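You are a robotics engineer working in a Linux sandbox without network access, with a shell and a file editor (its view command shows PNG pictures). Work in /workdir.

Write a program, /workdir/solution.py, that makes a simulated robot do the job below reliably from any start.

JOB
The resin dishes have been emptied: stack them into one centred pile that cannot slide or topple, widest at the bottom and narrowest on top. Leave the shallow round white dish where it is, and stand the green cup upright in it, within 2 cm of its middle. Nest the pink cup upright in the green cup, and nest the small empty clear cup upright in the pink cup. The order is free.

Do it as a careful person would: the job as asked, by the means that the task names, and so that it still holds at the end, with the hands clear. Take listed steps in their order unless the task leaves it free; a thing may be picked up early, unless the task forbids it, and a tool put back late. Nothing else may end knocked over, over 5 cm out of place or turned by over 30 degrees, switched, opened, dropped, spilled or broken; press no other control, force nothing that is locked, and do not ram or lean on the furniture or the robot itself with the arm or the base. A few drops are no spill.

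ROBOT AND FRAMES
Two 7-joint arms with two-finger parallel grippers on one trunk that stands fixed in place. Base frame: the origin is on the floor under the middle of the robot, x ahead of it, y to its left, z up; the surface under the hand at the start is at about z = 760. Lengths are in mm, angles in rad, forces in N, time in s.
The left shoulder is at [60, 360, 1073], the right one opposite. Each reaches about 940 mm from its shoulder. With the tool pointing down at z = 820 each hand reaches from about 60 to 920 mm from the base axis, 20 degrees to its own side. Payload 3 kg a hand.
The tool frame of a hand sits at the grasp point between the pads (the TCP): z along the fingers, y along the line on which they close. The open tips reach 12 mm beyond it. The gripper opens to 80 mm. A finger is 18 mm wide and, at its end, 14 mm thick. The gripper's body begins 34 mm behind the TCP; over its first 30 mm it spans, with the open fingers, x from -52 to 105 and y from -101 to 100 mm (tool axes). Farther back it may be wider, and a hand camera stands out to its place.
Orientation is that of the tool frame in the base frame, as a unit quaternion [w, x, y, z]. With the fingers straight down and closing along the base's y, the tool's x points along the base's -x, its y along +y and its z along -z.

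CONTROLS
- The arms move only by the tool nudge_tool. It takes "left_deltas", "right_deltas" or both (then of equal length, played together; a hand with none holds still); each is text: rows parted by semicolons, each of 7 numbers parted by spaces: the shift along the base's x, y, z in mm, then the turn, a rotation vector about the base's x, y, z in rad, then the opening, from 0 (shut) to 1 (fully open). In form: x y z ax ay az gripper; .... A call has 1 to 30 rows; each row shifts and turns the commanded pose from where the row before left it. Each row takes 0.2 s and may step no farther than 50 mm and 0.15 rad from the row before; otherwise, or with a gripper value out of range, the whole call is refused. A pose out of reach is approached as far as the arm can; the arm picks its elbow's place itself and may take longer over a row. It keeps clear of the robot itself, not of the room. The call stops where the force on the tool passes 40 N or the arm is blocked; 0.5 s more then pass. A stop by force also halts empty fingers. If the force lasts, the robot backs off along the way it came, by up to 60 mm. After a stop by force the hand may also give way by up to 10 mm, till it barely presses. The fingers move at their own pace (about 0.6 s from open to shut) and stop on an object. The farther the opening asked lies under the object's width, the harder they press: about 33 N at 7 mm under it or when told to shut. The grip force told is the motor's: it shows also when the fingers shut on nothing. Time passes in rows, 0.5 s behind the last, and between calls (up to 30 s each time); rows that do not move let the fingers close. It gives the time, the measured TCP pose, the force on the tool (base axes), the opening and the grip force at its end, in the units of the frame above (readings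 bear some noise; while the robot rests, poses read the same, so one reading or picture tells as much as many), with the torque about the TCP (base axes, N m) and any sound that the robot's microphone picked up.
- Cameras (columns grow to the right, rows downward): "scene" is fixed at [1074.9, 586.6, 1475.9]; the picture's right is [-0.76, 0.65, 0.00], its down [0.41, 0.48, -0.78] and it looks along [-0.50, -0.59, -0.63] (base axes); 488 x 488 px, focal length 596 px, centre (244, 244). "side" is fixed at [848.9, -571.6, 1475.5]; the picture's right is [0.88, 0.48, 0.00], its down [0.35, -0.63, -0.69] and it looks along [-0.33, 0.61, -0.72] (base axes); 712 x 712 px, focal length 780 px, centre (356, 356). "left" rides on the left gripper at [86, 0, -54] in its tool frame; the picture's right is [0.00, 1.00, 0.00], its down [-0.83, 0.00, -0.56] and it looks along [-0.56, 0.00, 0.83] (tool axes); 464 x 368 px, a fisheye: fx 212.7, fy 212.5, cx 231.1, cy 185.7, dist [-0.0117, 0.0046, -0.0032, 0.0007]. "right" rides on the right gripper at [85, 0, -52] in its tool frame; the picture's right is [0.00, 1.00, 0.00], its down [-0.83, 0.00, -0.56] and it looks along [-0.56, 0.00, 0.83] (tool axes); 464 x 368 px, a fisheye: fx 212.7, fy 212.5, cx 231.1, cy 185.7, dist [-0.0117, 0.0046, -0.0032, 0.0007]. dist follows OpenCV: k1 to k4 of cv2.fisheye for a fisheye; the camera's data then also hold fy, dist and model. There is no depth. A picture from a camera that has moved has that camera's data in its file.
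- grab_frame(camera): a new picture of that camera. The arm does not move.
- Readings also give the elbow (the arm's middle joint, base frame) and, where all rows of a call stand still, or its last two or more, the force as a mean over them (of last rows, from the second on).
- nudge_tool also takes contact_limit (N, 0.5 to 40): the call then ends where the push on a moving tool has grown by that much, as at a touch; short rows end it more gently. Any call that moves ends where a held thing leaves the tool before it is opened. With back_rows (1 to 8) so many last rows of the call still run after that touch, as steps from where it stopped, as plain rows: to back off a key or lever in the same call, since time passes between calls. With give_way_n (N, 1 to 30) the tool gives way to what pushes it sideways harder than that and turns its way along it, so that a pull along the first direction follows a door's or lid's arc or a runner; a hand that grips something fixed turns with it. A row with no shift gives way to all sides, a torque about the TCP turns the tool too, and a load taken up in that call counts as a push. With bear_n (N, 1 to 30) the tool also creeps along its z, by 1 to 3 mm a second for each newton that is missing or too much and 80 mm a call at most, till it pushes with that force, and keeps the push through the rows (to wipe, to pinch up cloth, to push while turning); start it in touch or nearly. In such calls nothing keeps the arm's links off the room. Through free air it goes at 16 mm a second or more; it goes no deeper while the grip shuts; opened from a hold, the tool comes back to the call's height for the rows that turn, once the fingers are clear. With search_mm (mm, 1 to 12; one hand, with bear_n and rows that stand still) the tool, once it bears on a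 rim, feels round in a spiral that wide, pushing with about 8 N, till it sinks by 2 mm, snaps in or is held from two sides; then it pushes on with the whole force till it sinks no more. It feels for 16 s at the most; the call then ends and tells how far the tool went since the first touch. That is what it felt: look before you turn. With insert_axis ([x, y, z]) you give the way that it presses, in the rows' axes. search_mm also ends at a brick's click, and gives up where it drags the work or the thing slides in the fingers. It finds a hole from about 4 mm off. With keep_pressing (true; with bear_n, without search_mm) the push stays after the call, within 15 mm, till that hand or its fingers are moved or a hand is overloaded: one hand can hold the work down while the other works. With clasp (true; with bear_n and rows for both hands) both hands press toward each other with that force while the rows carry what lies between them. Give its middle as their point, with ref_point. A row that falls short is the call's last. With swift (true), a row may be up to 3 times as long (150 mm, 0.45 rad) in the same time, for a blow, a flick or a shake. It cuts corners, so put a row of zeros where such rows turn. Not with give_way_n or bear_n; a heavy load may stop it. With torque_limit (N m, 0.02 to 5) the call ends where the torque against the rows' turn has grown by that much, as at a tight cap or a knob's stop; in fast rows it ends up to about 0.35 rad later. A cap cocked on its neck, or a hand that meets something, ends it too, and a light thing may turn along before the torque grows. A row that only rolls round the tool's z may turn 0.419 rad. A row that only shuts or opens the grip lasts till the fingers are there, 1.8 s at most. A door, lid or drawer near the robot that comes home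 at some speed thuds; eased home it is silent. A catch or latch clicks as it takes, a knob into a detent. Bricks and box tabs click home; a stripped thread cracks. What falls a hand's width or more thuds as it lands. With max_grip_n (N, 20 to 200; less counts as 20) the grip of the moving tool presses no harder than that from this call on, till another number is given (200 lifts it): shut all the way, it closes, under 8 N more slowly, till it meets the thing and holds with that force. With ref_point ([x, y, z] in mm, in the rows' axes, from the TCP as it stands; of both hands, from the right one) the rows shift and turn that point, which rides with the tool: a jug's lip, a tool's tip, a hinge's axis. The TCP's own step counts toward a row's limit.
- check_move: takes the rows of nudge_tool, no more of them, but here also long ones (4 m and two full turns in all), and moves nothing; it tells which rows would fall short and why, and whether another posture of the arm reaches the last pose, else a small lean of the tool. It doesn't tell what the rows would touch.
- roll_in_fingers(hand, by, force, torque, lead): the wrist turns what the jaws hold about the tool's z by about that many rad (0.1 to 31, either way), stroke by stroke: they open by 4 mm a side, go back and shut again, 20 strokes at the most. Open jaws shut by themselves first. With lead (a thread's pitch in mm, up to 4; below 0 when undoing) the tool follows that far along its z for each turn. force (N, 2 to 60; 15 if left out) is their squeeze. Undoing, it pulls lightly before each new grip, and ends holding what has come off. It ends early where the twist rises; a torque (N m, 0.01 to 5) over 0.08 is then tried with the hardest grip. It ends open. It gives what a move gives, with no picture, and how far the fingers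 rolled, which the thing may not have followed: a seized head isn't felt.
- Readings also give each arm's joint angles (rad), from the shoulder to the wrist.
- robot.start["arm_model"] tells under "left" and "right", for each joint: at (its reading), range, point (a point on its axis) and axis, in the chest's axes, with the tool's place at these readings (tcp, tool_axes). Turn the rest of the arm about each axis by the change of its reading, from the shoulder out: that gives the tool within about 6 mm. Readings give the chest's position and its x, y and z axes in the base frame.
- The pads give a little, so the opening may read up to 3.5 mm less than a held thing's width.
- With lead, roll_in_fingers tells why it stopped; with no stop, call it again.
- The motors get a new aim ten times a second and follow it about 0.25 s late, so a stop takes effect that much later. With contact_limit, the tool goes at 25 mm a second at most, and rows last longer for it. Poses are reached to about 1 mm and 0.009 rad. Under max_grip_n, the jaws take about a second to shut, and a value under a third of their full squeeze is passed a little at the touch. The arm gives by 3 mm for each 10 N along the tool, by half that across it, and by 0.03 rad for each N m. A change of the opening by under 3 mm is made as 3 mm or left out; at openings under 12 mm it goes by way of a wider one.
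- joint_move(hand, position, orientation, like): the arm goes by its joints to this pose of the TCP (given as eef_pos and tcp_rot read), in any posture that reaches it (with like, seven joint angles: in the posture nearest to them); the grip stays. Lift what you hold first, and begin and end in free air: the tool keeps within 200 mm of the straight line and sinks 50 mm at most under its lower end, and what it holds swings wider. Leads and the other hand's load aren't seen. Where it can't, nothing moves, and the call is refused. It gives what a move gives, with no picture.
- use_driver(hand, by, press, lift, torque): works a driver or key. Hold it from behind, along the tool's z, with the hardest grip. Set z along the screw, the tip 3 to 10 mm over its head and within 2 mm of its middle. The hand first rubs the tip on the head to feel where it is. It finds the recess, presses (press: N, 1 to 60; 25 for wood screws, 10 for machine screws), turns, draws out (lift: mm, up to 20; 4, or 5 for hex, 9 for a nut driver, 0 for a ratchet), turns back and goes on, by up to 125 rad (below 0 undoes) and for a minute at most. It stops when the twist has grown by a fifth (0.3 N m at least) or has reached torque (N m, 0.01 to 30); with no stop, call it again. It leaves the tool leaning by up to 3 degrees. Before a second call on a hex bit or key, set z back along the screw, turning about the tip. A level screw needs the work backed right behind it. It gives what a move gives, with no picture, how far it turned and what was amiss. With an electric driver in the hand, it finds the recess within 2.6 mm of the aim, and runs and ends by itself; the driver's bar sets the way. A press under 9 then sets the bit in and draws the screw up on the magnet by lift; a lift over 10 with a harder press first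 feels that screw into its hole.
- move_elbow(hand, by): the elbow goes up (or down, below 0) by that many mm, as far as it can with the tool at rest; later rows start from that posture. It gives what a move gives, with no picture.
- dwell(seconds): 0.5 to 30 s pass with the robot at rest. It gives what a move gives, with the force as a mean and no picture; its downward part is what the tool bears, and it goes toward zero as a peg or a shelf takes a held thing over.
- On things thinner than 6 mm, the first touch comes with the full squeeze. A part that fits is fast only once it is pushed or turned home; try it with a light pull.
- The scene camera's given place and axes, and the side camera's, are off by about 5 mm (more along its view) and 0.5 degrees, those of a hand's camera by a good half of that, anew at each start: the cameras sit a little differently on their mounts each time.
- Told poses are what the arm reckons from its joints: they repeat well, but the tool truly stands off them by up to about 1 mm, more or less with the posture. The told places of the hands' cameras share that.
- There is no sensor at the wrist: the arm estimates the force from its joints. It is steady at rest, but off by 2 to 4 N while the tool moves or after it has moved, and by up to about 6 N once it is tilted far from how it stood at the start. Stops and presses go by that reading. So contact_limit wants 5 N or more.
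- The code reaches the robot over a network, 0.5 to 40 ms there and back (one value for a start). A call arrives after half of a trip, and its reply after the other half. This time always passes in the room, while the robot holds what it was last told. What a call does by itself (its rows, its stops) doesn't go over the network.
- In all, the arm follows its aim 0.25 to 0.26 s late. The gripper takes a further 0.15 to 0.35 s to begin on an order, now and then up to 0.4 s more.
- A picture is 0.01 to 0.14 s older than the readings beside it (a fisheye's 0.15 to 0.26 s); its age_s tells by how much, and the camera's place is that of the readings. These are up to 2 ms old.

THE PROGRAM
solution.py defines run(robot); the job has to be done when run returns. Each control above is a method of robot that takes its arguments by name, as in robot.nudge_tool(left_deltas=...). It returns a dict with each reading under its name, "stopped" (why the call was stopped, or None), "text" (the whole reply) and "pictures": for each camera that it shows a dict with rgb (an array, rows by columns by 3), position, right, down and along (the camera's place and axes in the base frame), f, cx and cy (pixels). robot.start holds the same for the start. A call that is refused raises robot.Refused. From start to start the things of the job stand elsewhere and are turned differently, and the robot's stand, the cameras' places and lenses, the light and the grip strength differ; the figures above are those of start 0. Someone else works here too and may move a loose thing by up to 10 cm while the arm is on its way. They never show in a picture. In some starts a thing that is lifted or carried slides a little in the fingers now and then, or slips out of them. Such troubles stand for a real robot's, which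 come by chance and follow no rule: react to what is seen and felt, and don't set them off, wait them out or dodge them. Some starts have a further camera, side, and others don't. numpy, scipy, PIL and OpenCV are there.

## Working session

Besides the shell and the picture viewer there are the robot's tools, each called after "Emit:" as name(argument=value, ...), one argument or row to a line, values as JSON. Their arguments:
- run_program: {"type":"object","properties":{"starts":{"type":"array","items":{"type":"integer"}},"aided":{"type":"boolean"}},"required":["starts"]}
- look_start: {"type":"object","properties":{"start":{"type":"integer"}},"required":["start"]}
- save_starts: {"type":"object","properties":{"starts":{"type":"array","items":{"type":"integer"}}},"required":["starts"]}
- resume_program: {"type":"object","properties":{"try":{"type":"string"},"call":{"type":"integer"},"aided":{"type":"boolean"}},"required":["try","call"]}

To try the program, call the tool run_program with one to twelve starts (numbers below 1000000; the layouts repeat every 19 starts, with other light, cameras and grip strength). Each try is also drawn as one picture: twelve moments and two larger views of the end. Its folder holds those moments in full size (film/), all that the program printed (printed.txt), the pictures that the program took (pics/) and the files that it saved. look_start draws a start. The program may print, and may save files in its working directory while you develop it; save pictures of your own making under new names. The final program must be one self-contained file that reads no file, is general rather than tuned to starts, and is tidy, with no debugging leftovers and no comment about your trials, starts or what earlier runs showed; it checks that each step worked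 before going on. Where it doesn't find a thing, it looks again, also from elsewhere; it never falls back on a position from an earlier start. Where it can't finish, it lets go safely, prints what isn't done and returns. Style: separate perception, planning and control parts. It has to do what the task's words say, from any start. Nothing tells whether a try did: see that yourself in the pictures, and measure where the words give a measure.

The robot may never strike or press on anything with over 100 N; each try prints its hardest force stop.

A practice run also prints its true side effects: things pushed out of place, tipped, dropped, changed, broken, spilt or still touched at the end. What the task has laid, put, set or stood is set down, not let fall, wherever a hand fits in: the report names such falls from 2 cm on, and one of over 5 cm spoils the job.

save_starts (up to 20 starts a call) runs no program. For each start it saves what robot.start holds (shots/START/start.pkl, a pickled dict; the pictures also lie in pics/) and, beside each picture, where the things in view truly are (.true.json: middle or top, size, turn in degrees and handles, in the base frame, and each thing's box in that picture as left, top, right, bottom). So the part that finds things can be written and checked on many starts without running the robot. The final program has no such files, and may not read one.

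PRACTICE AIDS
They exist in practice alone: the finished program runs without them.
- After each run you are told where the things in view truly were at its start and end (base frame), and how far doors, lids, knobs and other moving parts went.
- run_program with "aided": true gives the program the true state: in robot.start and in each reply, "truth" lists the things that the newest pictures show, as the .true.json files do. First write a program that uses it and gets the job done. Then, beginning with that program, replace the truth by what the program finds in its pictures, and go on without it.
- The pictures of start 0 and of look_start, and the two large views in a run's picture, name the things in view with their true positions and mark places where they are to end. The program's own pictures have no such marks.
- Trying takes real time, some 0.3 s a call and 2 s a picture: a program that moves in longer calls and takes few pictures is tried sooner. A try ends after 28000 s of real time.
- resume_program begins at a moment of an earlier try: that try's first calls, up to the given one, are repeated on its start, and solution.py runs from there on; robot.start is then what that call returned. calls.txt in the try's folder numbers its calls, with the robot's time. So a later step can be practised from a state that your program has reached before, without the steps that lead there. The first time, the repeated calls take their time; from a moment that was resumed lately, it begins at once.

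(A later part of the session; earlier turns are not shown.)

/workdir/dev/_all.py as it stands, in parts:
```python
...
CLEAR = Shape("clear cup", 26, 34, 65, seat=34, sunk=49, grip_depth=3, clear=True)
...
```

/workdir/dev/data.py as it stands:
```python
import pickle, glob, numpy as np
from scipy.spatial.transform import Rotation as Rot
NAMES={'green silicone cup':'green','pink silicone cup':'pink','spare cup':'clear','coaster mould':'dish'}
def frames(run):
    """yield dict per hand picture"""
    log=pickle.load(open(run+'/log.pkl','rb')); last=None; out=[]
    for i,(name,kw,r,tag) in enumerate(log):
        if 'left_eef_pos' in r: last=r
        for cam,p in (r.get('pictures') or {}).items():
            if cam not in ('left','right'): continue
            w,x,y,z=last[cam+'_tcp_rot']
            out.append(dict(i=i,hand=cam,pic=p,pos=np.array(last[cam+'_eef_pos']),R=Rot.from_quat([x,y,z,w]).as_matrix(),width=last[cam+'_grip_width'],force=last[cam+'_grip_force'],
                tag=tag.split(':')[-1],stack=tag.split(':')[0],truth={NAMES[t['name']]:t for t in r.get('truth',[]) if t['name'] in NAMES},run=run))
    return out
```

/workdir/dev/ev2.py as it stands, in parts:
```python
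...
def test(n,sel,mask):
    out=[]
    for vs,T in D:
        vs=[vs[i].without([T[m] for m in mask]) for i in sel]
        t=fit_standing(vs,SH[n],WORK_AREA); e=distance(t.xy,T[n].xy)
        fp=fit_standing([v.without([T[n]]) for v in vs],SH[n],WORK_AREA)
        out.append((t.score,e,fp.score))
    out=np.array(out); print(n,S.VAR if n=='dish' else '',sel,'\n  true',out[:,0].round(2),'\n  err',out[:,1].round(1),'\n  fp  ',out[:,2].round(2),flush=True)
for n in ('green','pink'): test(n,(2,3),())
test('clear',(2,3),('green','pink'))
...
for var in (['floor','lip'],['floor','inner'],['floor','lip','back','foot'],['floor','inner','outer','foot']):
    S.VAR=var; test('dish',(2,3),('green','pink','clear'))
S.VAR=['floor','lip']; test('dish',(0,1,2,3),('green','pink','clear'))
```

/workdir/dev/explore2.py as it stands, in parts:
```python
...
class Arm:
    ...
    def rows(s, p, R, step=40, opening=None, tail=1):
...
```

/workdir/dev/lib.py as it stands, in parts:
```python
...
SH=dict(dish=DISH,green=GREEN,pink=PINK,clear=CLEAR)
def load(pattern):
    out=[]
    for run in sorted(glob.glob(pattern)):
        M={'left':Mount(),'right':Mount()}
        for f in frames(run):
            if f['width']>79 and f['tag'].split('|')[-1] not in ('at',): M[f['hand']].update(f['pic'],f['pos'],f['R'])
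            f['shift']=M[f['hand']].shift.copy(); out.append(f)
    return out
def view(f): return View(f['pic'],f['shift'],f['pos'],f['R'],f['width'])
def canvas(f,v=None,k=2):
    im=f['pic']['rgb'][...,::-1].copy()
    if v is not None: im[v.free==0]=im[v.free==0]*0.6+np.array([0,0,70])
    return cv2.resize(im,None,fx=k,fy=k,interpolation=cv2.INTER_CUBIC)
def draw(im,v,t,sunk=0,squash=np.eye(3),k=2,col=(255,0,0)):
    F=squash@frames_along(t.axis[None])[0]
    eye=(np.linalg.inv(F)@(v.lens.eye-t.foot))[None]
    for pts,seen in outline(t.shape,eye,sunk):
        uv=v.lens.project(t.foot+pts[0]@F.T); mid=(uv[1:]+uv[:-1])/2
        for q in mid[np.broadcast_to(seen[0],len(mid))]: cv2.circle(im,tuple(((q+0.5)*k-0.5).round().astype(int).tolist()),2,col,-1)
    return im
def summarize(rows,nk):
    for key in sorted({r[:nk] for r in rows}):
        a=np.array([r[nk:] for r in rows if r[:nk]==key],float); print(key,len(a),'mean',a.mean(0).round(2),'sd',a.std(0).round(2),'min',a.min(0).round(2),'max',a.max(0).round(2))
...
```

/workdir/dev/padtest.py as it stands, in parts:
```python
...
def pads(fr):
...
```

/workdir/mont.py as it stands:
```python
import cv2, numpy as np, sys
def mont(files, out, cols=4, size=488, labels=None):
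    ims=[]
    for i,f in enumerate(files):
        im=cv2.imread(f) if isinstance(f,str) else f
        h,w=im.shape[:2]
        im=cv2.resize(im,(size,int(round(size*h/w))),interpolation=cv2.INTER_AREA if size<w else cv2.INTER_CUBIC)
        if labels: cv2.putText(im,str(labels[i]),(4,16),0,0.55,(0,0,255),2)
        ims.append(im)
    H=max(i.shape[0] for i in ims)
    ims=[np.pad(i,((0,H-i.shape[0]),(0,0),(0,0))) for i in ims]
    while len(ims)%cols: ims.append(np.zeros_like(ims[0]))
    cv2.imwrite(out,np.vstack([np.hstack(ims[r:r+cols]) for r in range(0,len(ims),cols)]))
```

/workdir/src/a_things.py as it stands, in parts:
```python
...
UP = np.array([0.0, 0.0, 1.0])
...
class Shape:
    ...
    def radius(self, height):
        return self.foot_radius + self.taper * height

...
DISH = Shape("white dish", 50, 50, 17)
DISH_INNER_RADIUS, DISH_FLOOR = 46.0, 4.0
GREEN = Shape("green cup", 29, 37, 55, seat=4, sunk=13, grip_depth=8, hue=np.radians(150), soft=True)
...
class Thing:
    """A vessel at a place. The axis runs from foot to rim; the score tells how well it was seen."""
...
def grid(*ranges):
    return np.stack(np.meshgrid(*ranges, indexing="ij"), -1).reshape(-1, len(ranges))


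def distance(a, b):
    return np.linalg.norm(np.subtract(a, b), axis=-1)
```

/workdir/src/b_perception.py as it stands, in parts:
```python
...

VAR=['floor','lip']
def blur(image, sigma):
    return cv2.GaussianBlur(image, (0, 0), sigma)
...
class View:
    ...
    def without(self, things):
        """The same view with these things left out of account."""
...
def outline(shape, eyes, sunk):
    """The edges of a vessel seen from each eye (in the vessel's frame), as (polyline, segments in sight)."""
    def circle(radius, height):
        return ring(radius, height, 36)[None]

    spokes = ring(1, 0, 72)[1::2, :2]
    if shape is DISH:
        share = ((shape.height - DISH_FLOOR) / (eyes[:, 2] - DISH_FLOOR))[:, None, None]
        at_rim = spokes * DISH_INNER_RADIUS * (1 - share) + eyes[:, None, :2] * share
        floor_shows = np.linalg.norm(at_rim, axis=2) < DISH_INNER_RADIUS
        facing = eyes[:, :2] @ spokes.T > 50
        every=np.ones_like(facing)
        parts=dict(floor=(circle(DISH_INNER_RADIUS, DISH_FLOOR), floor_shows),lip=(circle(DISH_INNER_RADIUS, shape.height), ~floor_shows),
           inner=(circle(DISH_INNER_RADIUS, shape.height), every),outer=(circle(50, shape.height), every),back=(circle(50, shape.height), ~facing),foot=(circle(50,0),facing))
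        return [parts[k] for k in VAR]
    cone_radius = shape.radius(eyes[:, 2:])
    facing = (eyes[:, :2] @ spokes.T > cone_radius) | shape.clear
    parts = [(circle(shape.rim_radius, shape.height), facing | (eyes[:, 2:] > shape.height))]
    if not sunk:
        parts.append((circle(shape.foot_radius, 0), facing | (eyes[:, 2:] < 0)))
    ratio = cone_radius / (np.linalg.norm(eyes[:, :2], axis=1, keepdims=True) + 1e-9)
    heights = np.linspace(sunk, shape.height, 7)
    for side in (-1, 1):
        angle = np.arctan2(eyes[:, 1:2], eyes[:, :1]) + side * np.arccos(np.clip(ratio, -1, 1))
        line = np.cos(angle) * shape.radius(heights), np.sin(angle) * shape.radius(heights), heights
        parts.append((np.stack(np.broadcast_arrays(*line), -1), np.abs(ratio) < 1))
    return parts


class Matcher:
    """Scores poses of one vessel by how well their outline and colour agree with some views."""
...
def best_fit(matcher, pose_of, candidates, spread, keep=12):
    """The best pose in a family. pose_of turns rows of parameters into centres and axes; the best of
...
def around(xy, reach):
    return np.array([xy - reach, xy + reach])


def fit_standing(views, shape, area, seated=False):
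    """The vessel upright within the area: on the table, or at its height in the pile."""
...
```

```bash
cd /workdir && python3 - <<'EOF'
s=open('src/b_perception.py').read()
old=s[s.index("    if shape is DISH:\n        share"):s.index("    cone_radius = ")]
new='''    facing = (eyes[:, :2] @ spokes.T > shape.radius(eyes[:, 2:])) | shape.clear
    if shape is DISH:
        share = ((shape.height - DISH_FLOOR) / (eyes[:, 2] - DISH_FLOOR))[:, None, None]
        at_rim = spokes * DISH_FLOOR_RADIUS * (1 - share) + eyes[:, None, :2] * share
        return [(circle(DISH_LIP_RADIUS, shape.height), True), (circle(shape.foot_radius, 0), facing),
                (circle(DISH_FLOOR_RADIUS, DISH_FLOOR), np.linalg.norm(at_rim, axis=2) < DISH_LIP_RADIUS - 1)]
'''
s=s.replace(old,new).replace("VAR=['floor','lip']\n","")
s=s.replace('''    cone_radius = shape.radius(eyes[:, 2:])
    facing = (eyes[:, :2] @ spokes.T > cone_radius) | shape.clear
''','').replace("ratio = cone_radius /","ratio = shape.radius(eyes[:, 2:]) /")
open('src/b_perception.py','w').write(s)
s=open('src/a_things.py').read()
s=s.replace("DISH_INNER_RADIUS, DISH_FLOOR = 46.0, 4.0","DISH_LIP_RADIUS, DISH_FLOOR_RADIUS, DISH_FLOOR = 47.0, 44.7, 4.0")
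open('src/a_things.py','w').write(s)
s=open('dev/ev2.py').read()
s=s[:s.index("for n in ('green','pink'): test")].replace("S.VAR if n=='dish' else ''","")+"test('dish',(2,3),('green','pink','clear'))\n"
s=s.replace("print(n,,sel","print(n,sel")
open('dev/ev2.py','w').write(s)
s=open('dev/lib.py').read()
s=s.replace("np.broadcast_to(seen[0],len(mid))","np.broadcast_to(seen,(1,len(mid)))[0]")
open('dev/lib.py','w').write(s)
EOF
cat > dev/ev5.py <<'EOF'
from lib import *
F=load('runs/006_*'); rows=[]
below=dict(green='dish',pink='green',clear='pink')
def T(f,n): return Thing(SH[n],np.array(f['truth'][n]['centre'],float),UP)
for i,f in enumerate(F):
    tag=f['tag'].split('|')
    if len(tag)<2: continue
    n=NAMES[tag[0]]
    def add(key,t,tr,off=0):
        e=f['R'].T@np.r_[t.xy-tr.xy-off,0]; rows.append((t.shape.name,key,e[0],e[1],t.score))
    if tag[1]=='hover' and F[i+2]['tag'].endswith('shut') and n in F[i+2]['truth']:
        v,vl=view(f),view(F[i-1]); tr=T(f,n)
        g=F[i+2]; y=g['R'][:,1]; off=-(y@(np.array(g['truth'][n]['centre'])-g['pos']))*y[:2]
        rows.append(('tool','off',0,off@y[:2],0))
        add('look',fit_standing([vl],SH[n],around(tr.xy,10)),tr,off); add('hover',fit_standing([v],SH[n],around(tr.xy,10)),tr,off); add('both',fit_standing([v,vl],SH[n],around(tr.xy,10)),tr,off)
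    if tag[1] in ('aim','over') and below[n] in f['truth'] and n in f['truth'] and distance(T(f,n).xy,T(f,below[n]).xy)<70:
        tr=T(f,below[n]); add(tag[1],fit_standing([view(f).without([T(f,n)])],tr.shape,around(tr.xy,10),True),tr)
    if tag[1]=='after' and n in f['truth'] and f['truth'][n]['foot_top_z'][0]>762:
        tr=T(f,n); add('after',fit_standing([view(f)],tr.shape,around(tr.xy,10),True),tr)
        if n=='green': add('after',fit_standing([view(f).without([tr])],DISH,around(tr.xy,10)),T(f,'dish'))
summarize(rows,2)
EOF
(python3 dev/ev2.py > v/o1.txt 2>&1 &) ; sleep 2; python3 dev/ev5.py; sleep 15; cat v/o1.txt
```

```text
('clear cup', 'after') 11 mean [ 1.1  -0.46  0.58] sd [3.13 1.09 0.03] min [-2.5  -2.65  0.53] max [5.77 1.3  0.61]
('clear cup', 'both') 13 mean [ 1.19 -0.25  0.56] sd [0.65 0.74 0.02] min [ 0.06 -1.69  0.53] max [2.46 1.45 0.6 ]
('clear cup', 'hover') 13 mean [ 1.29 -0.28  0.54] sd [1.1  0.58 0.02] min [-0.72 -1.36  0.51] max [3.15 1.01 0.58]
('clear cup', 'look') 13 mean [ 0.99 -0.18  0.6 ] sd [0.66 0.87 0.03] min [-0.68 -1.79  0.53] max [1.86 1.66 0.64]
('green cup', 'after') 12 mean [ 0.27 -0.7   0.6 ] sd [1.06 0.52 0.04] min [-2.17 -1.66  0.5 ] max [1.68 0.2  0.64]
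('green cup', 'aim') 11 mean [ 0.45 -0.    0.51] sd [1.01 1.04 0.03] min [-1.61 -1.72  0.46] max [1.69 1.45 0.56]
('green cup', 'both') 13 mean [ 0.33 -0.34  0.58] sd [0.52 0.46 0.04] min [-0.64 -1.13  0.5 ] max [1.   0.78 0.62]
('green cup', 'hover') 13 mean [ 0.24 -0.2   0.58] sd [0.62 0.41 0.03] min [-0.86 -1.08  0.53] max [1.17 0.83 0.62]
('green cup', 'look') 13 mean [ 0.63 -0.54  0.63] sd [0.43 0.97 0.02] min [-0.19 -2.42  0.57] max [1.34 1.07 0.65]
('green cup', 'over') 12 mean [ 0.17 -0.19  0.44] sd [0.68 0.8  0.03] min [-0.86 -2.09  0.4 ] max [1.19 0.89 0.49]
('pink cup', 'after') 12 mean [-0.27  0.08  0.53] sd [1.2  0.59 0.04] min [-2.25 -0.68  0.46] max [1.55 1.28 0.59]
('pink cup', 'aim') 11 mean [ 0.95 -0.43  0.51] sd [0.63 1.22 0.05] min [-0.47 -1.78  0.41] max [1.73 2.06 0.56]
('pink cup', 'both') 12 mean [0.32 0.19 0.59] sd [0.67 0.7  0.03] min [-0.93 -0.92  0.52] max [1.18 1.94 0.63]
('pink cup', 'hover') 12 mean [0.35 0.21 0.6 ] sd [0.7  0.7  0.02] min [-0.99 -0.94  0.56] max [1.23 2.05 0.63]
('pink cup', 'look') 12 mean [0.37 0.06 0.61] sd [0.84 0.88 0.03] min [-0.82 -1.15  0.54] max [1.68 1.8  0.65]
('pink cup', 'over') 11 mean [ 0.06 -0.29  0.45] sd [0.68 0.98 0.01] min [-0.95 -1.61  0.43] max [1.2  1.61 0.46]
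('tool', 'off') 38 mean [ 0.   -0.17  0.  ] sd [0.   0.67 0.  ] min [ 0.   -1.84  0.  ] max [0.   1.26 0.  ]
('white dish', 'after') 12 mean [ 1.27 -1.04  0.33] sd [1.62 1.   0.02] min [-2.09 -2.89  0.3 ] max [3.19 0.2  0.36]
('white dish', 'aim') 12 mean [-0.6  -0.41  0.41] sd [1.6  2.36 0.02] min [-2.18 -4.84  0.37] max [2.64 2.89 0.43]
('white dish', 'over') 12 mean [-0.42 -1.53  0.36] sd [0.74 1.1  0.02] min [-1.63 -3.38  0.34] max [0.65 0.55 0.4 ]
dish (2, 3) 
  true [0.39 0.45 0.45 0.42 0.48 0.41 0.46 0.44 0.46 0.48 0.43 0.47] 
  err [2.  2.5 0.9 3.7 2.4 0.8 1.2 2.4 1.2 0.4 3.2 3.4] 
  fp   [0.29 0.28 0.33 0.32 0.32 0.26 0.31 0.33 0.28 0.32 0.32 0.28]
```

```bash
cd /workdir && python3 - <<'EOF'
s=open('src/b_perception.py').read()
old=s[s.index("        return [(circle(DISH_LIP_RADIUS"):s.index("    parts = [(circle(shape.rim_radius")]
new='''        floor_shows = np.linalg.norm(at_rim, axis=2) < DISH_LIP_RADIUS - 1
        return [(circle(DISH_FLOOR_RADIUS, DISH_FLOOR), floor_shows),
                (circle(DISH_LIP_RADIUS, shape.height), np.where(floor_shows, 0.3, 1.0)),
                (circle(shape.foot_radius, 0), 0.5 * facing)]
'''
s=s.replace(old,new)
s+='''def fit_held(view, expected, rotation, width):
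    """The cup between the fingers, near where it is expected: it may have slid or swung about the pads."""
    def pose_of(rows):
        axes = Rotation.from_rotvec(rows[:, 2:] * closing).apply(expected.axis)
        pinched = expected.centre + expected.axis * arm + rows[:, :2] @ rotation.T[[0, 2]]
        return pinched - axes * arm, axes

    shape, closing = expected.shape, rotation[:, 1]
    arm = shape.height / 2 - shape.grip_depth
    dent = 1 - min(1.0, width / (2 * shape.rim_radius)) if shape.soft else 0.0
    matcher = Matcher([view], shape, squash=np.eye(3) - dent * np.outer(closing, closing))
    candidates = grid(np.arange(-12, 13, 2.0), np.arange(-8, 15, 2.0), np.arange(-0.7, 0.71, 0.07))
    return best_fit(matcher, pose_of, candidates, (2, 2, 0.07))


'''
open('src/b_perception.py','w').write(s)
s=open('src/a_things.py').read()
s=s.replace("47.0, 44.7, 4.0","47.0, 45.5, 4.0")
open('src/a_things.py','w').write(s)
EOF
cat > dev/ev6.py <<'EOF'
from lib import *
F=load('runs/006_*'); rows=[]; ims=[]
for i,f in enumerate(F):
    tag=f['tag'].split('|')
    if len(tag)<2 or tag[1] not in ('lift','aim','over','down'): continue
    n=NAMES[tag[0]]
    if n not in f['truth']: continue
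    tr=f['truth'][n]; sh=SH[n]; v=view(f)
    exp=Thing(sh,f['pos']-UP*(sh.height/2-sh.grip_depth),UP)
    t=fit_held(v,exp,f['R'],f['width'])
    if distance(tr['centre'],exp.centre)>25: print('lost',f['run'],f['tag'],round(t.score,2),f['force']); continue
    y=f['R'][:,1]; fw=np.cross(y,UP)
    e=t.centre-tr['centre']; tilt=np.degrees(t.axis@fw)
    rows.append((n,tag[1],e@fw,e[2],tilt,tr['tilt'],(t.foot-tr['centre'])@fw,t.score))
    if tag[1]=='aim' and len(ims)<12 and f['run'][-1] in '2697':
        dent=1-f['width']/74 if sh.soft else 0
        ims.append(draw(canvas(f),v,t,squash=np.eye(3)-dent*np.outer(y,y))[180:700,204:724])
summarize(rows,2); mont(ims,'v/a.png',4,460)
EOF
(python3 dev/ev2.py > v/o1.txt 2>&1 ; python3 dev/ev5.py | grep dish >> v/o1.txt) & sleep 2; python3 dev/ev6.py; wait; cat v/o1.txt
```

```text
lost runs/006_start12 green silicone cup|aim 0.01 0.1
lost runs/006_start7 spare cup|aim 0.15 0.0
('clear', 'aim') 12 mean [ 1.43 -1.88  0.1   0.33  1.37  0.48] sd [1.13 0.64 0.97 0.47 1.27 0.03] min [-0.02 -2.88 -1.98  0.   -0.63  0.43] max [ 3.65 -0.62  1.19  1.    3.39  0.51]
('clear', 'down') 12 mean [ -6.29   3.86  16.08   0.42 -15.41   0.3 ] sd [12.19  7.62 12.27  0.64 17.67  0.05] min [-22.59  -6.4   -0.07   0.   -41.03   0.25] max [18.27 15.18 34.61  2.   18.19  0.46]
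('clear', 'lift') 13 mean [ 1.59 -2.2   0.21  0.08  1.48  0.48] sd [0.7  0.7  0.88 0.27 0.81 0.03] min [ 0.75 -3.23 -1.24  0.    0.49  0.43] max [ 3.47 -0.96  1.47  1.    3.36  0.54]
('clear', 'over') 12 mean [ 1.71 -2.52  0.84  0.42  1.24  0.47] sd [1.56 1.33 2.07 0.49 1.43 0.02] min [-0.48 -5.55 -1.62  0.   -1.19  0.43] max [ 4.64 -0.88  7.18  1.    3.67  0.5 ]
('green', 'aim') 12 mean [ 0.8  -0.38 -0.3   0.42  0.95  0.48] sd [0.87 0.59 0.35 0.49 0.91 0.03] min [-1.07 -1.24 -0.99  0.   -1.13  0.43] max [2.14 0.57 0.13 1.   2.17 0.51]
('green', 'down') 12 mean [-0.4   0.4   0.19  0.42 -0.49  0.52] sd [0.84 0.61 0.81 0.49 0.85 0.03] min [-1.93 -0.57 -0.7   0.   -1.81  0.44] max [0.79 1.57 2.57 1.   0.66 0.55]
('green', 'lift') 13 mean [ 0.32 -0.35 -0.01  0.38  0.32  0.5 ] sd [0.77 0.63 0.76 0.49 0.89 0.02] min [-0.99 -1.32 -0.73  0.   -0.88  0.46] max [1.54 0.68 2.39 1.   1.74 0.52]
('green', 'over') 12 mean [-0.06 -0.02  0.02  0.33 -0.07  0.49] sd [1.02 0.52 0.42 0.47 1.04 0.01] min [-1.65 -1.17 -0.97  0.   -1.95  0.46] max [1.93 0.75 0.63 1.   2.02 0.51]
('pink', 'aim') 12 mean [ 0.71 -0.65  2.07  0.75 -0.28  0.48] sd [1.32 1.77 4.5  0.92 1.57 0.05] min [-0.83 -5.41 -0.65  0.   -3.35  0.34] max [ 3.86  1.32 15.03  3.    2.07  0.53]
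('pink', 'down') 12 mean [ -8.66   0.31   3.26   0.5  -10.22   0.41] sd [ 8.12  2.61  6.83  0.96 10.43  0.04] min [-19.95  -4.71  -8.04   0.   -25.28   0.32] max [ 0.94  4.69 16.66  3.    1.27  0.46]
('pink', 'lift') 12 mean [ 0.39 -0.16  0.95  0.83 -0.07  0.48] sd [0.94 0.56 1.83 0.8  1.46 0.04] min [-0.78 -1.03 -0.88  0.   -2.82  0.37] max [2.18 0.56 5.18 3.   2.32 0.53]
('pink', 'over') 12 mean [-1.23 -0.79  2.43  0.75 -2.4   0.47] sd [4.27 2.76 6.92 0.92 7.57 0.06] min [-15.15  -9.66  -0.95   0.   -27.29   0.33] max [ 1.38  1.29 25.29  3.    1.84  0.54]
dish (2, 3) 
  true [0.42 0.44 0.43 0.43 0.49 0.4  0.48 0.46 0.45 0.52 0.45 0.46] 
  err [1.3 2.4 0.2 3.7 2.5 0.9 1.7 2.2 0.8 1.  2.8 4.1] 
  fp   [0.28 0.27 0.31 0.31 0.31 0.28 0.34 0.33 0.29 0.34 0.32 0.28]
('white dish', 'after') 12 mean [ 0.67 -1.55  0.33] sd [1.3  1.41 0.02] min [-2.2  -4.44  0.3 ] max [2.78 0.52 0.37]
('white dish', 'aim') 12 mean [-0.29 -0.8   0.52] sd [1.11 0.93 0.02] min [-2.04 -2.39  0.48] max [1.35 0.64 0.54]
('white dish', 'over') 12 mean [-0.45 -0.86  0.41] sd [0.69 0.75 0.01] min [-1.55 -2.33  0.38] max [0.49 0.31 0.43]
```

View /workdir/v/a.png

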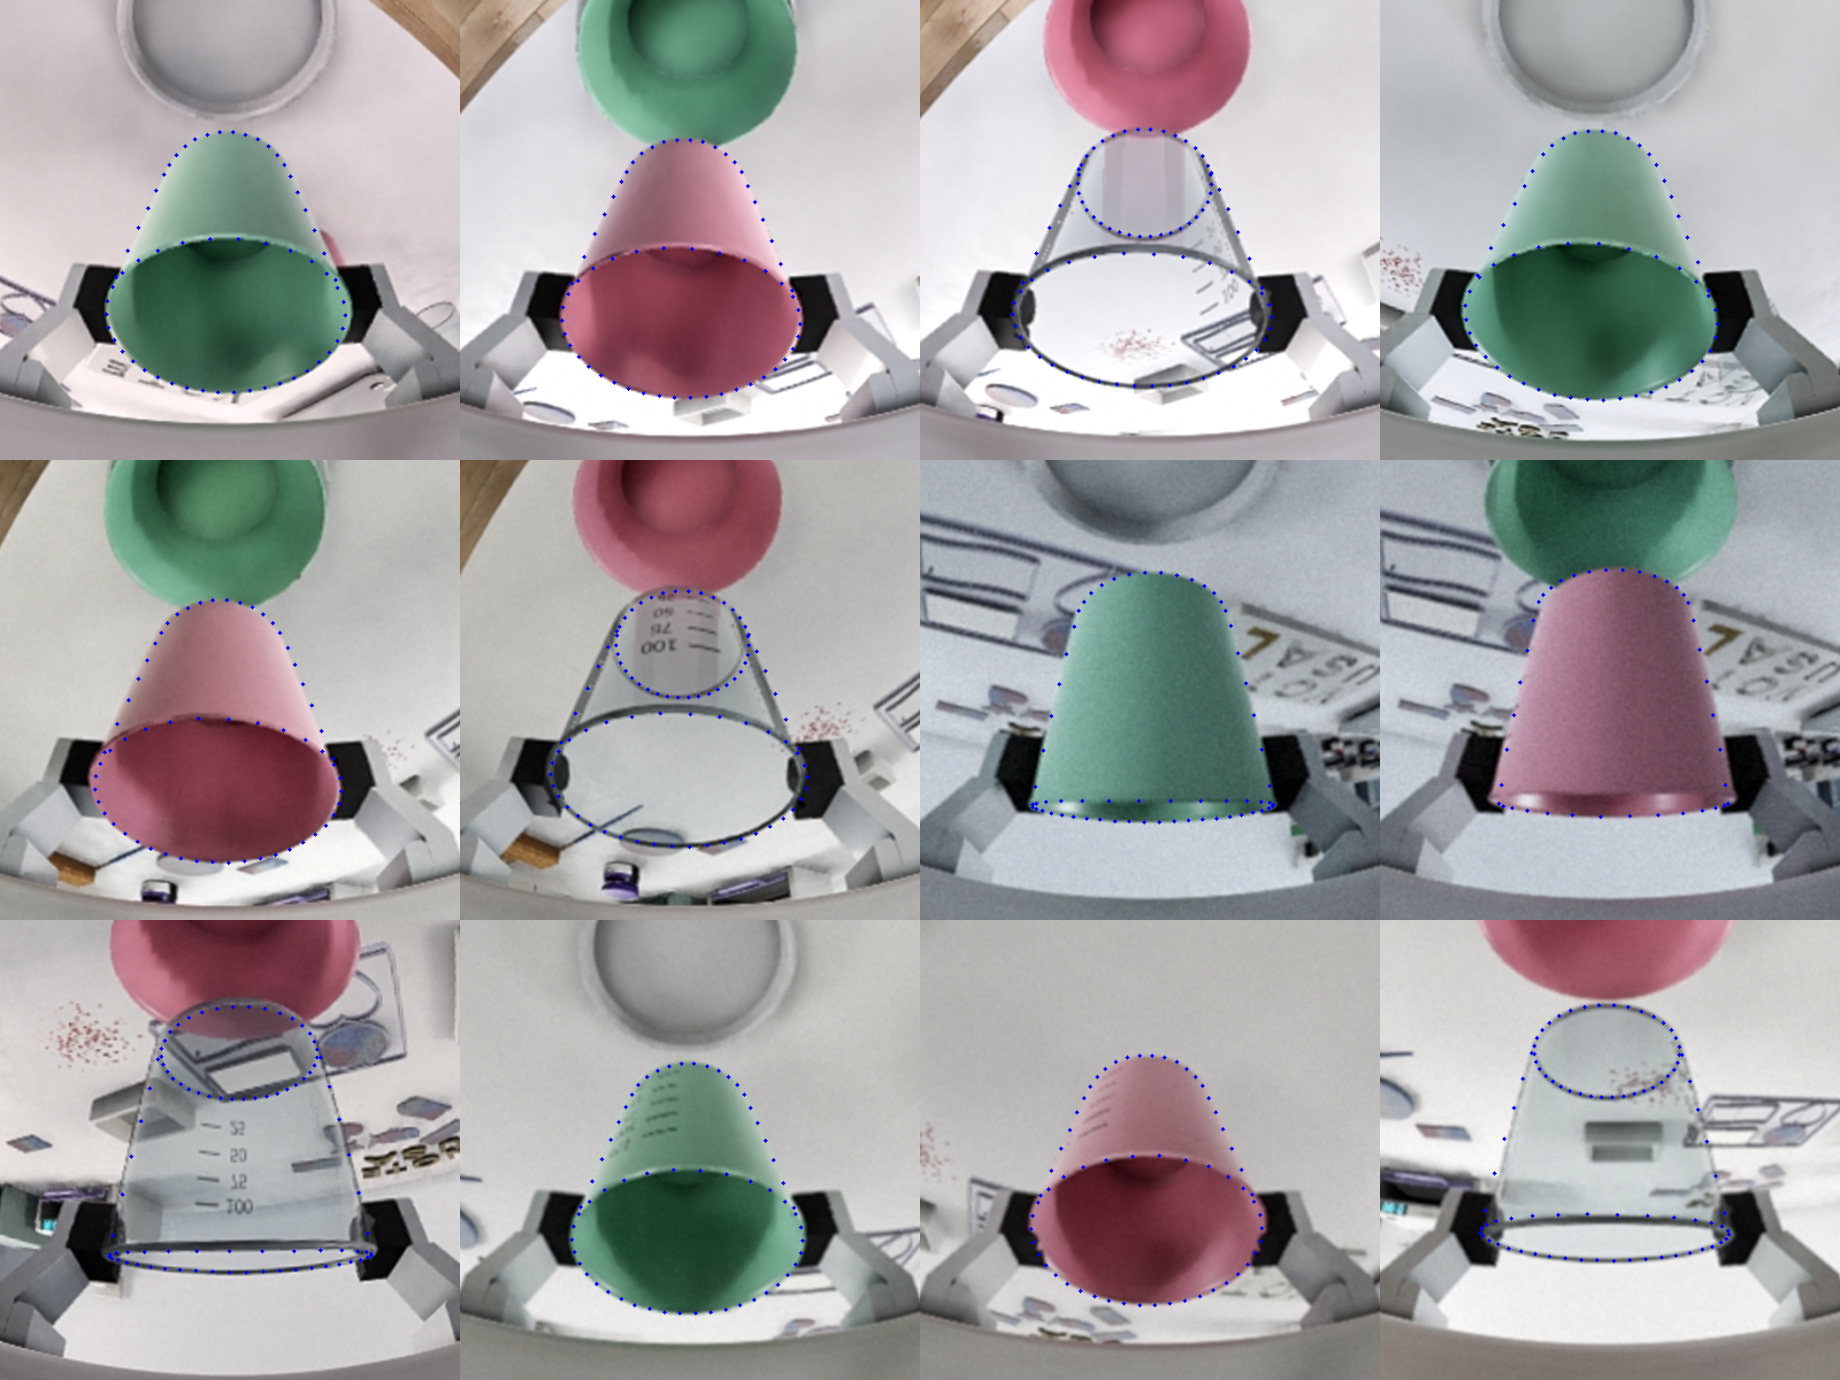

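```bash
cd /workdir && cat > dev/ev7.py <<'EOF'
from lib import *
F=load('runs/006_*'); D={n:[] for n in ('green','pink','clear')}
for i,f in enumerate(F):
    tag=f['tag'].split('|')
    if len(tag)<2 or tag[1] not in ('lift',): continue
    n=NAMES[tag[0]]
    if n in f['truth']: D[n].append((f,view(f)))
def fit(f,v,sh,sq):
    R=f['R']; y=R[:,1]; arm=sh.height/2-sh.grip_depth; c=f['pos']-UP*arm
    def pose_of(rows):
        axes=Rotation.from_rotvec(rows[:,3:]*y).apply(UP); return c+UP*arm+rows[:,:3]@R.T-axes*arm,axes
    return best_fit(Matcher([v],sh,squash=sq),pose_of,grid(np.arange(-4,5,2.),[-1.,0,1],np.arange(-4,7,2.),[-0.07,0,0.07]),(2,1,2,0.07),keep=3)
def rep(n,sh,fn,label):
    out=[]
    for f,v in D[n]:
        y=f['R'][:,1]; fw=np.cross(y,UP); t=fit(f,v,sh,fn(f,y,fw)); e=t.centre-f['truth'][n]['centre']
        out.append((t.score,e@fw,(t.centre-f['pos'])@y,e[2],np.degrees(t.axis@fw)))
    out=np.array(out); print(n,label,out.mean(0).round(3),out.std(0).round(2),flush=True)
if sys.argv[1]=='a':
  for n in ('green','pink'):
    print([f['width'] for f,v in D[n]])
    for dw,gx in ((0,0),(-1,0),(-2,0),(-3,0),(-1,0.02),(-1,-0.02)):
        rep(n,SH[n],lambda f,y,fw:np.eye(3)-(1-(f['width']+dw)/74)*np.outer(y,y)+gx*np.outer(fw,fw),(dw,gx))
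else:
  for r0,r1,h in ((26,34,65),(25.5,34,65),(26,34.5,65),(26,35,65),(25.5,34.5,65),(26,34.5,66),(26,34.5,64),(26.5,34.5,65),(26,33.5,65)):
    rep('clear',replace(CLEAR,foot_radius=r0,rim_radius=r1,height=h),lambda f,y,fw:np.eye(3),(r0,r1,h))
EOF
python3 dev/ev7.py a > v/o1.txt & sleep 3; python3 dev/ev7.py b; wait; cat v/o1.txt
```

```text
clear (26, 34, 65) [ 0.486  1.471 -0.013 -2.105  0.418] [0.03 0.64 0.34 0.61 0.85]
clear (25.5, 34, 65) [ 0.482  0.746 -0.009 -1.728  0.485] [0.03 0.45 0.41 0.55 0.77]
clear (26, 34.5, 65) [ 0.48   1.715  0.022 -2.325  0.59 ] [0.03 0.55 0.43 0.52 0.92]
clear (26, 35, 65) [ 0.471  2.383  0.017 -2.662  0.808] [0.03 0.93 0.4  0.64 0.83]
clear (25.5, 34.5, 65) [ 0.475  1.326  0.034 -2.079  0.625] [0.03 0.78 0.43 0.55 0.91]
clear (26, 34.5, 66) [ 0.484  2.335 -0.022 -2.935  0.457] [0.03 0.6  0.42 0.57 0.78]
clear (26, 34.5, 64) [ 0.474  1.545  0.039 -1.861  0.972] [0.03 0.78 0.42 0.61 0.59]
clear (26.5, 34.5, 65) [ 0.482  2.624 -0.011 -2.74   0.646] [0.03 0.69 0.41 0.63 0.48]
clear (26, 33.5, 65) [ 0.491  0.934  0.02  -1.752 -0.159] [0.03 0.64 0.38 0.69 0.77]
[60.7, 60.5, 54.1, 59.8, 60.6, 60.3, 60.0, 60.7, 60.7, 60.2, 61.7, 61.2, 60.6]
green (0, 0) [ 0.506  0.342 -0.051 -0.452  0.325] [0.02 0.97 0.45 0.7  1.7 ]
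green (-1, 0) [ 0.513 -0.244 -0.047  0.027  0.04 ] [0.01 0.8  0.36 0.61 0.73]
green (-2, 0) [ 0.514 -0.718 -0.041  0.365  0.094] [0.01 0.79 0.3  0.65 0.73]
green (-3, 0) [ 0.509 -1.048 -0.068  0.594  0.234] [0.01 0.77 0.26 0.76 1.25]
green (-1, 0.02) [ 0.514  0.317 -0.064 -0.2    0.35 ] [0.01 0.78 0.33 0.66 0.67]
green (-1, -0.02) [ 0.509 -0.867 -0.041  0.297 -0.257] [0.02 0.81 0.4  0.55 0.78]
[60.7, 60.2, 59.8, 60.6, 60.6, 60.0, 59.8, 60.0, 60.5, 61.7, 61.6, 60.9]
pink (0, 0) [0.504 0.1   0.197 0.089 1.149] [0.03 0.84 0.56 0.76 1.86]
pink (-1, 0) [ 0.505 -0.294  0.081  0.387  0.816] [0.03 0.92 0.46 0.73 1.31]
pink (-2, 0) [ 0.502 -0.827  0.11   0.689  0.855] [0.03 0.82 0.47 0.68 1.27]
pink (-3, 0) [ 0.491 -1.172  0.197  0.973  0.853] [0.03 0.85 0.45 0.68 1.26]
pink (-1, 0.02) [0.505 0.223 0.095 0.21  1.079] [0.03 0.92 0.46 0.79 1.21]
pink (-1, -0.02) [ 0.505 -0.931  0.091  0.622  0.653] [0.03 0.92 0.45 0.62 1.41]
```

```bash
cd /workdir && cat > solution.py <<'EOF'
def run(robot):
    for rows in ("50 0 -100 0 0 0 1; 0 0 -50 0 0 1.0 1", "600 0 -200 0 0 0 1; -600 0 0 0 0 0 1", "0 0 0 0 0 -2.0 1; 0 0 0 0 0 -1.5 1; 0 0 0 0 0 3.5 1", "0 0 -200 0 0 3.3 1; 0 0 0 0 0.9 0 1", "0 0 -200 0 0.9 0 1", "-500 200 0 0 0 0 1"):
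        r = robot.check_move(right_deltas=rows)
        print(rows, '->', {k: v for k, v in r.items()})
    import json
    print({k: (v if k != 'arm_model' else v['right']) for k, v in robot.start.items() if k in ('arm_model',)})
EOF
```

```text
(no output)
```

Emit:
run_program(
  starts=[0],
  aided=true,
)

```text
start 0: the program ran to its end; ended at 0 s after 6 calls; force stops 0; side effects: none; picture: runs/007_start0/film.png
truly, at the start (base frame, mm): green silicone cup middle [759.0, -212.0, 788.0], turned -10.0 degrees; coaster mould middle [588.0, -186.0, 768.0], turned 0.0 degrees; pink silicone cup middle [764.0, 95.0, 788.0], turned -70.0 degrees; spare cup middle [663.0, 376.0, 793.0], turned 154.0 degrees; charm mould right edge middle [895.0, -143.0, 762.0], turned to -0.0 degrees (shut 0.0, open 80.0); kitchen scale tare button middle [809.0, 365.0, 779.0], slid to -0.0 (shut 0.0, open 2.0); block mould middle [930.0, -235.0, 773.0], turned -86.0 degrees; resin l letter middle [869.0, 76.0, 766.0], turned -90.0 degrees; charm mould middle [895.0, -80.0, 764.0], turned -90.0 degrees; white resin blank middle [923.0, -118.0, 765.0], turned -90.0 degrees; art brush middle [795.0, -540.0, 765.0], turned -88.0 degrees
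truly, at the end (base frame, mm): green silicone cup middle [759.0, -212.0, 788.0], turned -10.0 degrees; coaster mould middle [588.0, -186.0, 768.0], turned 0.0 degrees; pink silicone cup middle [764.0, 95.0, 788.0], turned -70.0 degrees; spare cup middle [663.0, 376.0, 793.0], turned 154.0 degrees; charm mould right edge middle [895.0, -143.0, 762.0], turned to -0.0 degrees (shut 0.0, open 80.0); kitchen scale tare button middle [809.0, 365.0, 779.0], slid to -0.0 (shut 0.0, open 2.0); block mould middle [930.0, -235.0, 773.0], turned -86.0 degrees; resin l letter middle [869.0, 76.0, 766.0], turned -90.0 degrees; charm mould middle [895.0, -80.0, 764.0], turned -90.0 degrees; white resin blank middle [923.0, -118.0, 765.0], turned -90.0 degrees; art brush middle [795.0, -540.0, 765.0], turned -88.0 degrees
truly, parts that move: charm mould right edge turns from 0 (shut) to 80 (open) degrees: -0 at the start, -0 to -0 on the way, -0 at the end; kitchen scale tare button slides from 0 (shut) to 2 (open) mm: -0 at the start, -0 to -0 on the way, -0 at the end
ery row is in reach': '', 'truth': [{'name': 'green silicone cup', 'centre': [759.0, -212.0, 788.0], 'size': [76.0, 74.0, 55.0], 'yaw': -10.0, 'tilt': 0, 'foot_top_z': [760.0, 815.0]}, {'name': 'coaster mould', 'centre': [588.0, -186.0, 768.0], 'size': [100.0, 100.0, 17.0], 'yaw': 0.0, 'tilt': 0, 'foot_top_z': [760.0, 777.0]}, {'name': 'pink silicone cup', 'centre': [764.0, 95.0, 788.0], 'size': [76.0, 74.0, 55.0], 'yaw': -70.0, 'tilt': 0, 'foot_top_z': [760.0, 815.0]}, {'name': 'spare cup', 'centre': [663.0, 376.0, 793.0], 'size': [70.0, 68.0, 65.0], 'yaw': 154.0, 'tilt': 0, 'foot_top_z': [760.0, 825.0]}, {'name': 'charm mould right edge', 'centre': [895.0, -143.0, 762.0], 'moves': 'turns', 'axis': [1.0, 0.0, 0.0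], 'pivot': [895.0, -120.0, 760.0], 'now': -0.0, 'shut_open': [0.0, 80.0]}, {'name': 'kitchen scale tare button', 'centre': [809.0, 365.0, 779.0], 'handles': [[809.0, 365.0, 781.0]], 'moves': 'slides', 'axis': [0.0, 0.0, -1.0], 'now': -0.0, 'shut_open': [0.0, 2.0]}, {'name': 'block mould', 'centre': [930.0, -235.0, 773.0], 'size': [85.0, 62.0, 26.0], 'yaw': -86.0, 'tilt': 0, 'foot_top_z': [760.0, 786.0]}, {'name': 'resin l letter', 'centre': [869.0, 76.0, 766.0], 'size': [27.0, 40.0, 6.0], 'yaw': -90.0, 'tilt': 0, 'foot_top_z': [762.0, 769.0]}, {'name': 'charm mould', 'centre': [895.0, -80.0, 764.0], 'size': [80.0, 115.0, 8.0], 'yaw': -90.0, 'tilt': 0, 'foot_top_z': [760.0, 767.0]}, {'name': 'white resin blank', 'centre': [923.0, -118.0, 765.0], 'size': [66.0, 35.0, 4.0], 'yaw': -90.0, 'tilt': 0, 'foot_top_z': [763.0, 767.0]}, {'name': 'art brush', 'centre': [795.0, -540.0, 765.0], 'size': [225.0, 9.0, 10.0], 'yaw': -88.0, 'tilt': 0, 'foot_top_z': [760.0, 770.0]}], 'pictures': {}}
{'arm_model': {'at': [0.11572, 0.02897, 0.08273, 2.14693, -0.00349, 0.96499, 0.20036], 'range': [[-2.86234, 2.86234], [-1.72788, 1.72788], [-2.86234, 2.86234], [0.10472, 3.03687], [-2.86234, 2.86234], [-0.57596, 3.12414], [-3.64774, 2.07694]], 'point': [[60.0, -360.0, 0.0], [60.0, -360.0, 0.0], [69.1, -358.9, 315.9], [149.9, -342.7, 313.5], [505.5, -270.8, 163.0], [505.5, -270.8, 163.0], [591.8, -253.3, 56.0]], 'axis': [[0.0, 0.0, 1.0], [-0.1155, 0.9933, 0.0], [0.0288, 0.0033, 0.9996], [-0.1972, 0.9804, 0.0024], [0.8061, 0.1636, -0.5687], [-0.1992, 0.98, -0.0005], [0.0009, -0.0003, -1.0]], 'slides': [False, False, False, False, False, False, False], 'tcp': [591.9, -253.3, -44.0], 'tool_axes': [[-1.0, -0.0001, -0.0009], [-0.0001, 1.0, -0.0003], [0.0009, -0.0003, -1.0]]}}
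```

```bash
cd /workdir && sed -e "s/'truth': \[.*\], 'pictures'/'pictures'/" runs/007_start0/printed.txt | cut -c1-900 | head -8
```

```text
50 0 -100 0 0 0 1; 0 0 -50 0 0 1.0 1 -> {'stopped': None, 'text': 'every row is in reach', 'every row is in reach': '', 'pictures': {}}
600 0 -200 0 0 0 1; -600 0 0 0 0 0 1 -> {'stopped': None, 'text': 'right hand would fall short: row 1, 2 (row 1: the arm is stretched; short by 354.0 mm and 0.0 rad; another posture of the arm reaches the last pose)', 'right hand would fall short': 'row 1, 2 (row 1: the arm is stretched; short by 354.0 mm and 0.0 rad; another posture of the arm reaches the last pose)', 'pictures': {}}
0 0 0 0 0 -2.0 1; 0 0 0 0 0 -1.5 1; 0 0 0 0 0 3.5 1 -> {'stopped': None, 'text': 'right hand would fall short: row 2, 3 (row 2: joint 2, 7 at its end (1 is at the shoulder); short by 2.0 mm and 0.785 rad; another posture of the arm reaches the last pose)', 'right hand would fall short': 'row 2, 3 (row 2: joint 2, 7 at its end (1 is at the shoulder); short by 2.0 mm and 0.785 rad; another posture of the arm reaches the last pose)', 'pictures': {}}
0 0 -200 0 0 3.3 1; 0 0 0 0 0.9 0 1 -> {'stopped': None, 'text': 'every row is in reach', 'every row is in reach': '', 'pictures': {}}
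0 0 -200 0 0.9 0 1 -> {'stopped': None, 'text': 'every row is in reach', 'every row is in reach': '', 'pictures': {}}
-500 200 0 0 0 0 1 -> {'stopped': None, 'text': 'every row is in reach', 'every row is in reach': '', 'pictures': {}}
{'arm_model': {'at': [0.11572, 0.02897, 0.08273, 2.14693, -0.00349, 0.96499, 0.20036], 'range': [[-2.86234, 2.86234], [-1.72788, 1.72788], [-2.86234, 2.86234], [0.10472, 3.03687], [-2.86234, 2.86234], [-0.57596, 3.12414], [-3.64774, 2.07694]], 'point': [[60.0, -360.0, 0.0], [60.0, -360.0, 0.0], [69.1, -358.9, 315.9], [149.9, -342.7, 313.5], [505.5, -270.8, 163.0], [505.5, -270.8, 163.0], [591.8, -253.3, 56.0]], 'axis': [[0.0, 0.0, 1.0], [-0.1155, 0.9933, 0.0], [0.0288, 0.0033, 0.9996], [-0.1972, 0.9804, 0.0024], [0.8061, 0.1636, -0.5687], [-0.1992, 0.98, -0.0005], [0.0009, -0.0003, -1.0]], 'slides': [False, False, False, False, False, False, False], 'tcp': [591.9, -253.3, -44.0], 'tool_axes': [[-1.0, -0.0001, -0.0009], [-0.0001, 1.0, -0.0003], [0.0009, -0.0003, -1.0]]}}
```

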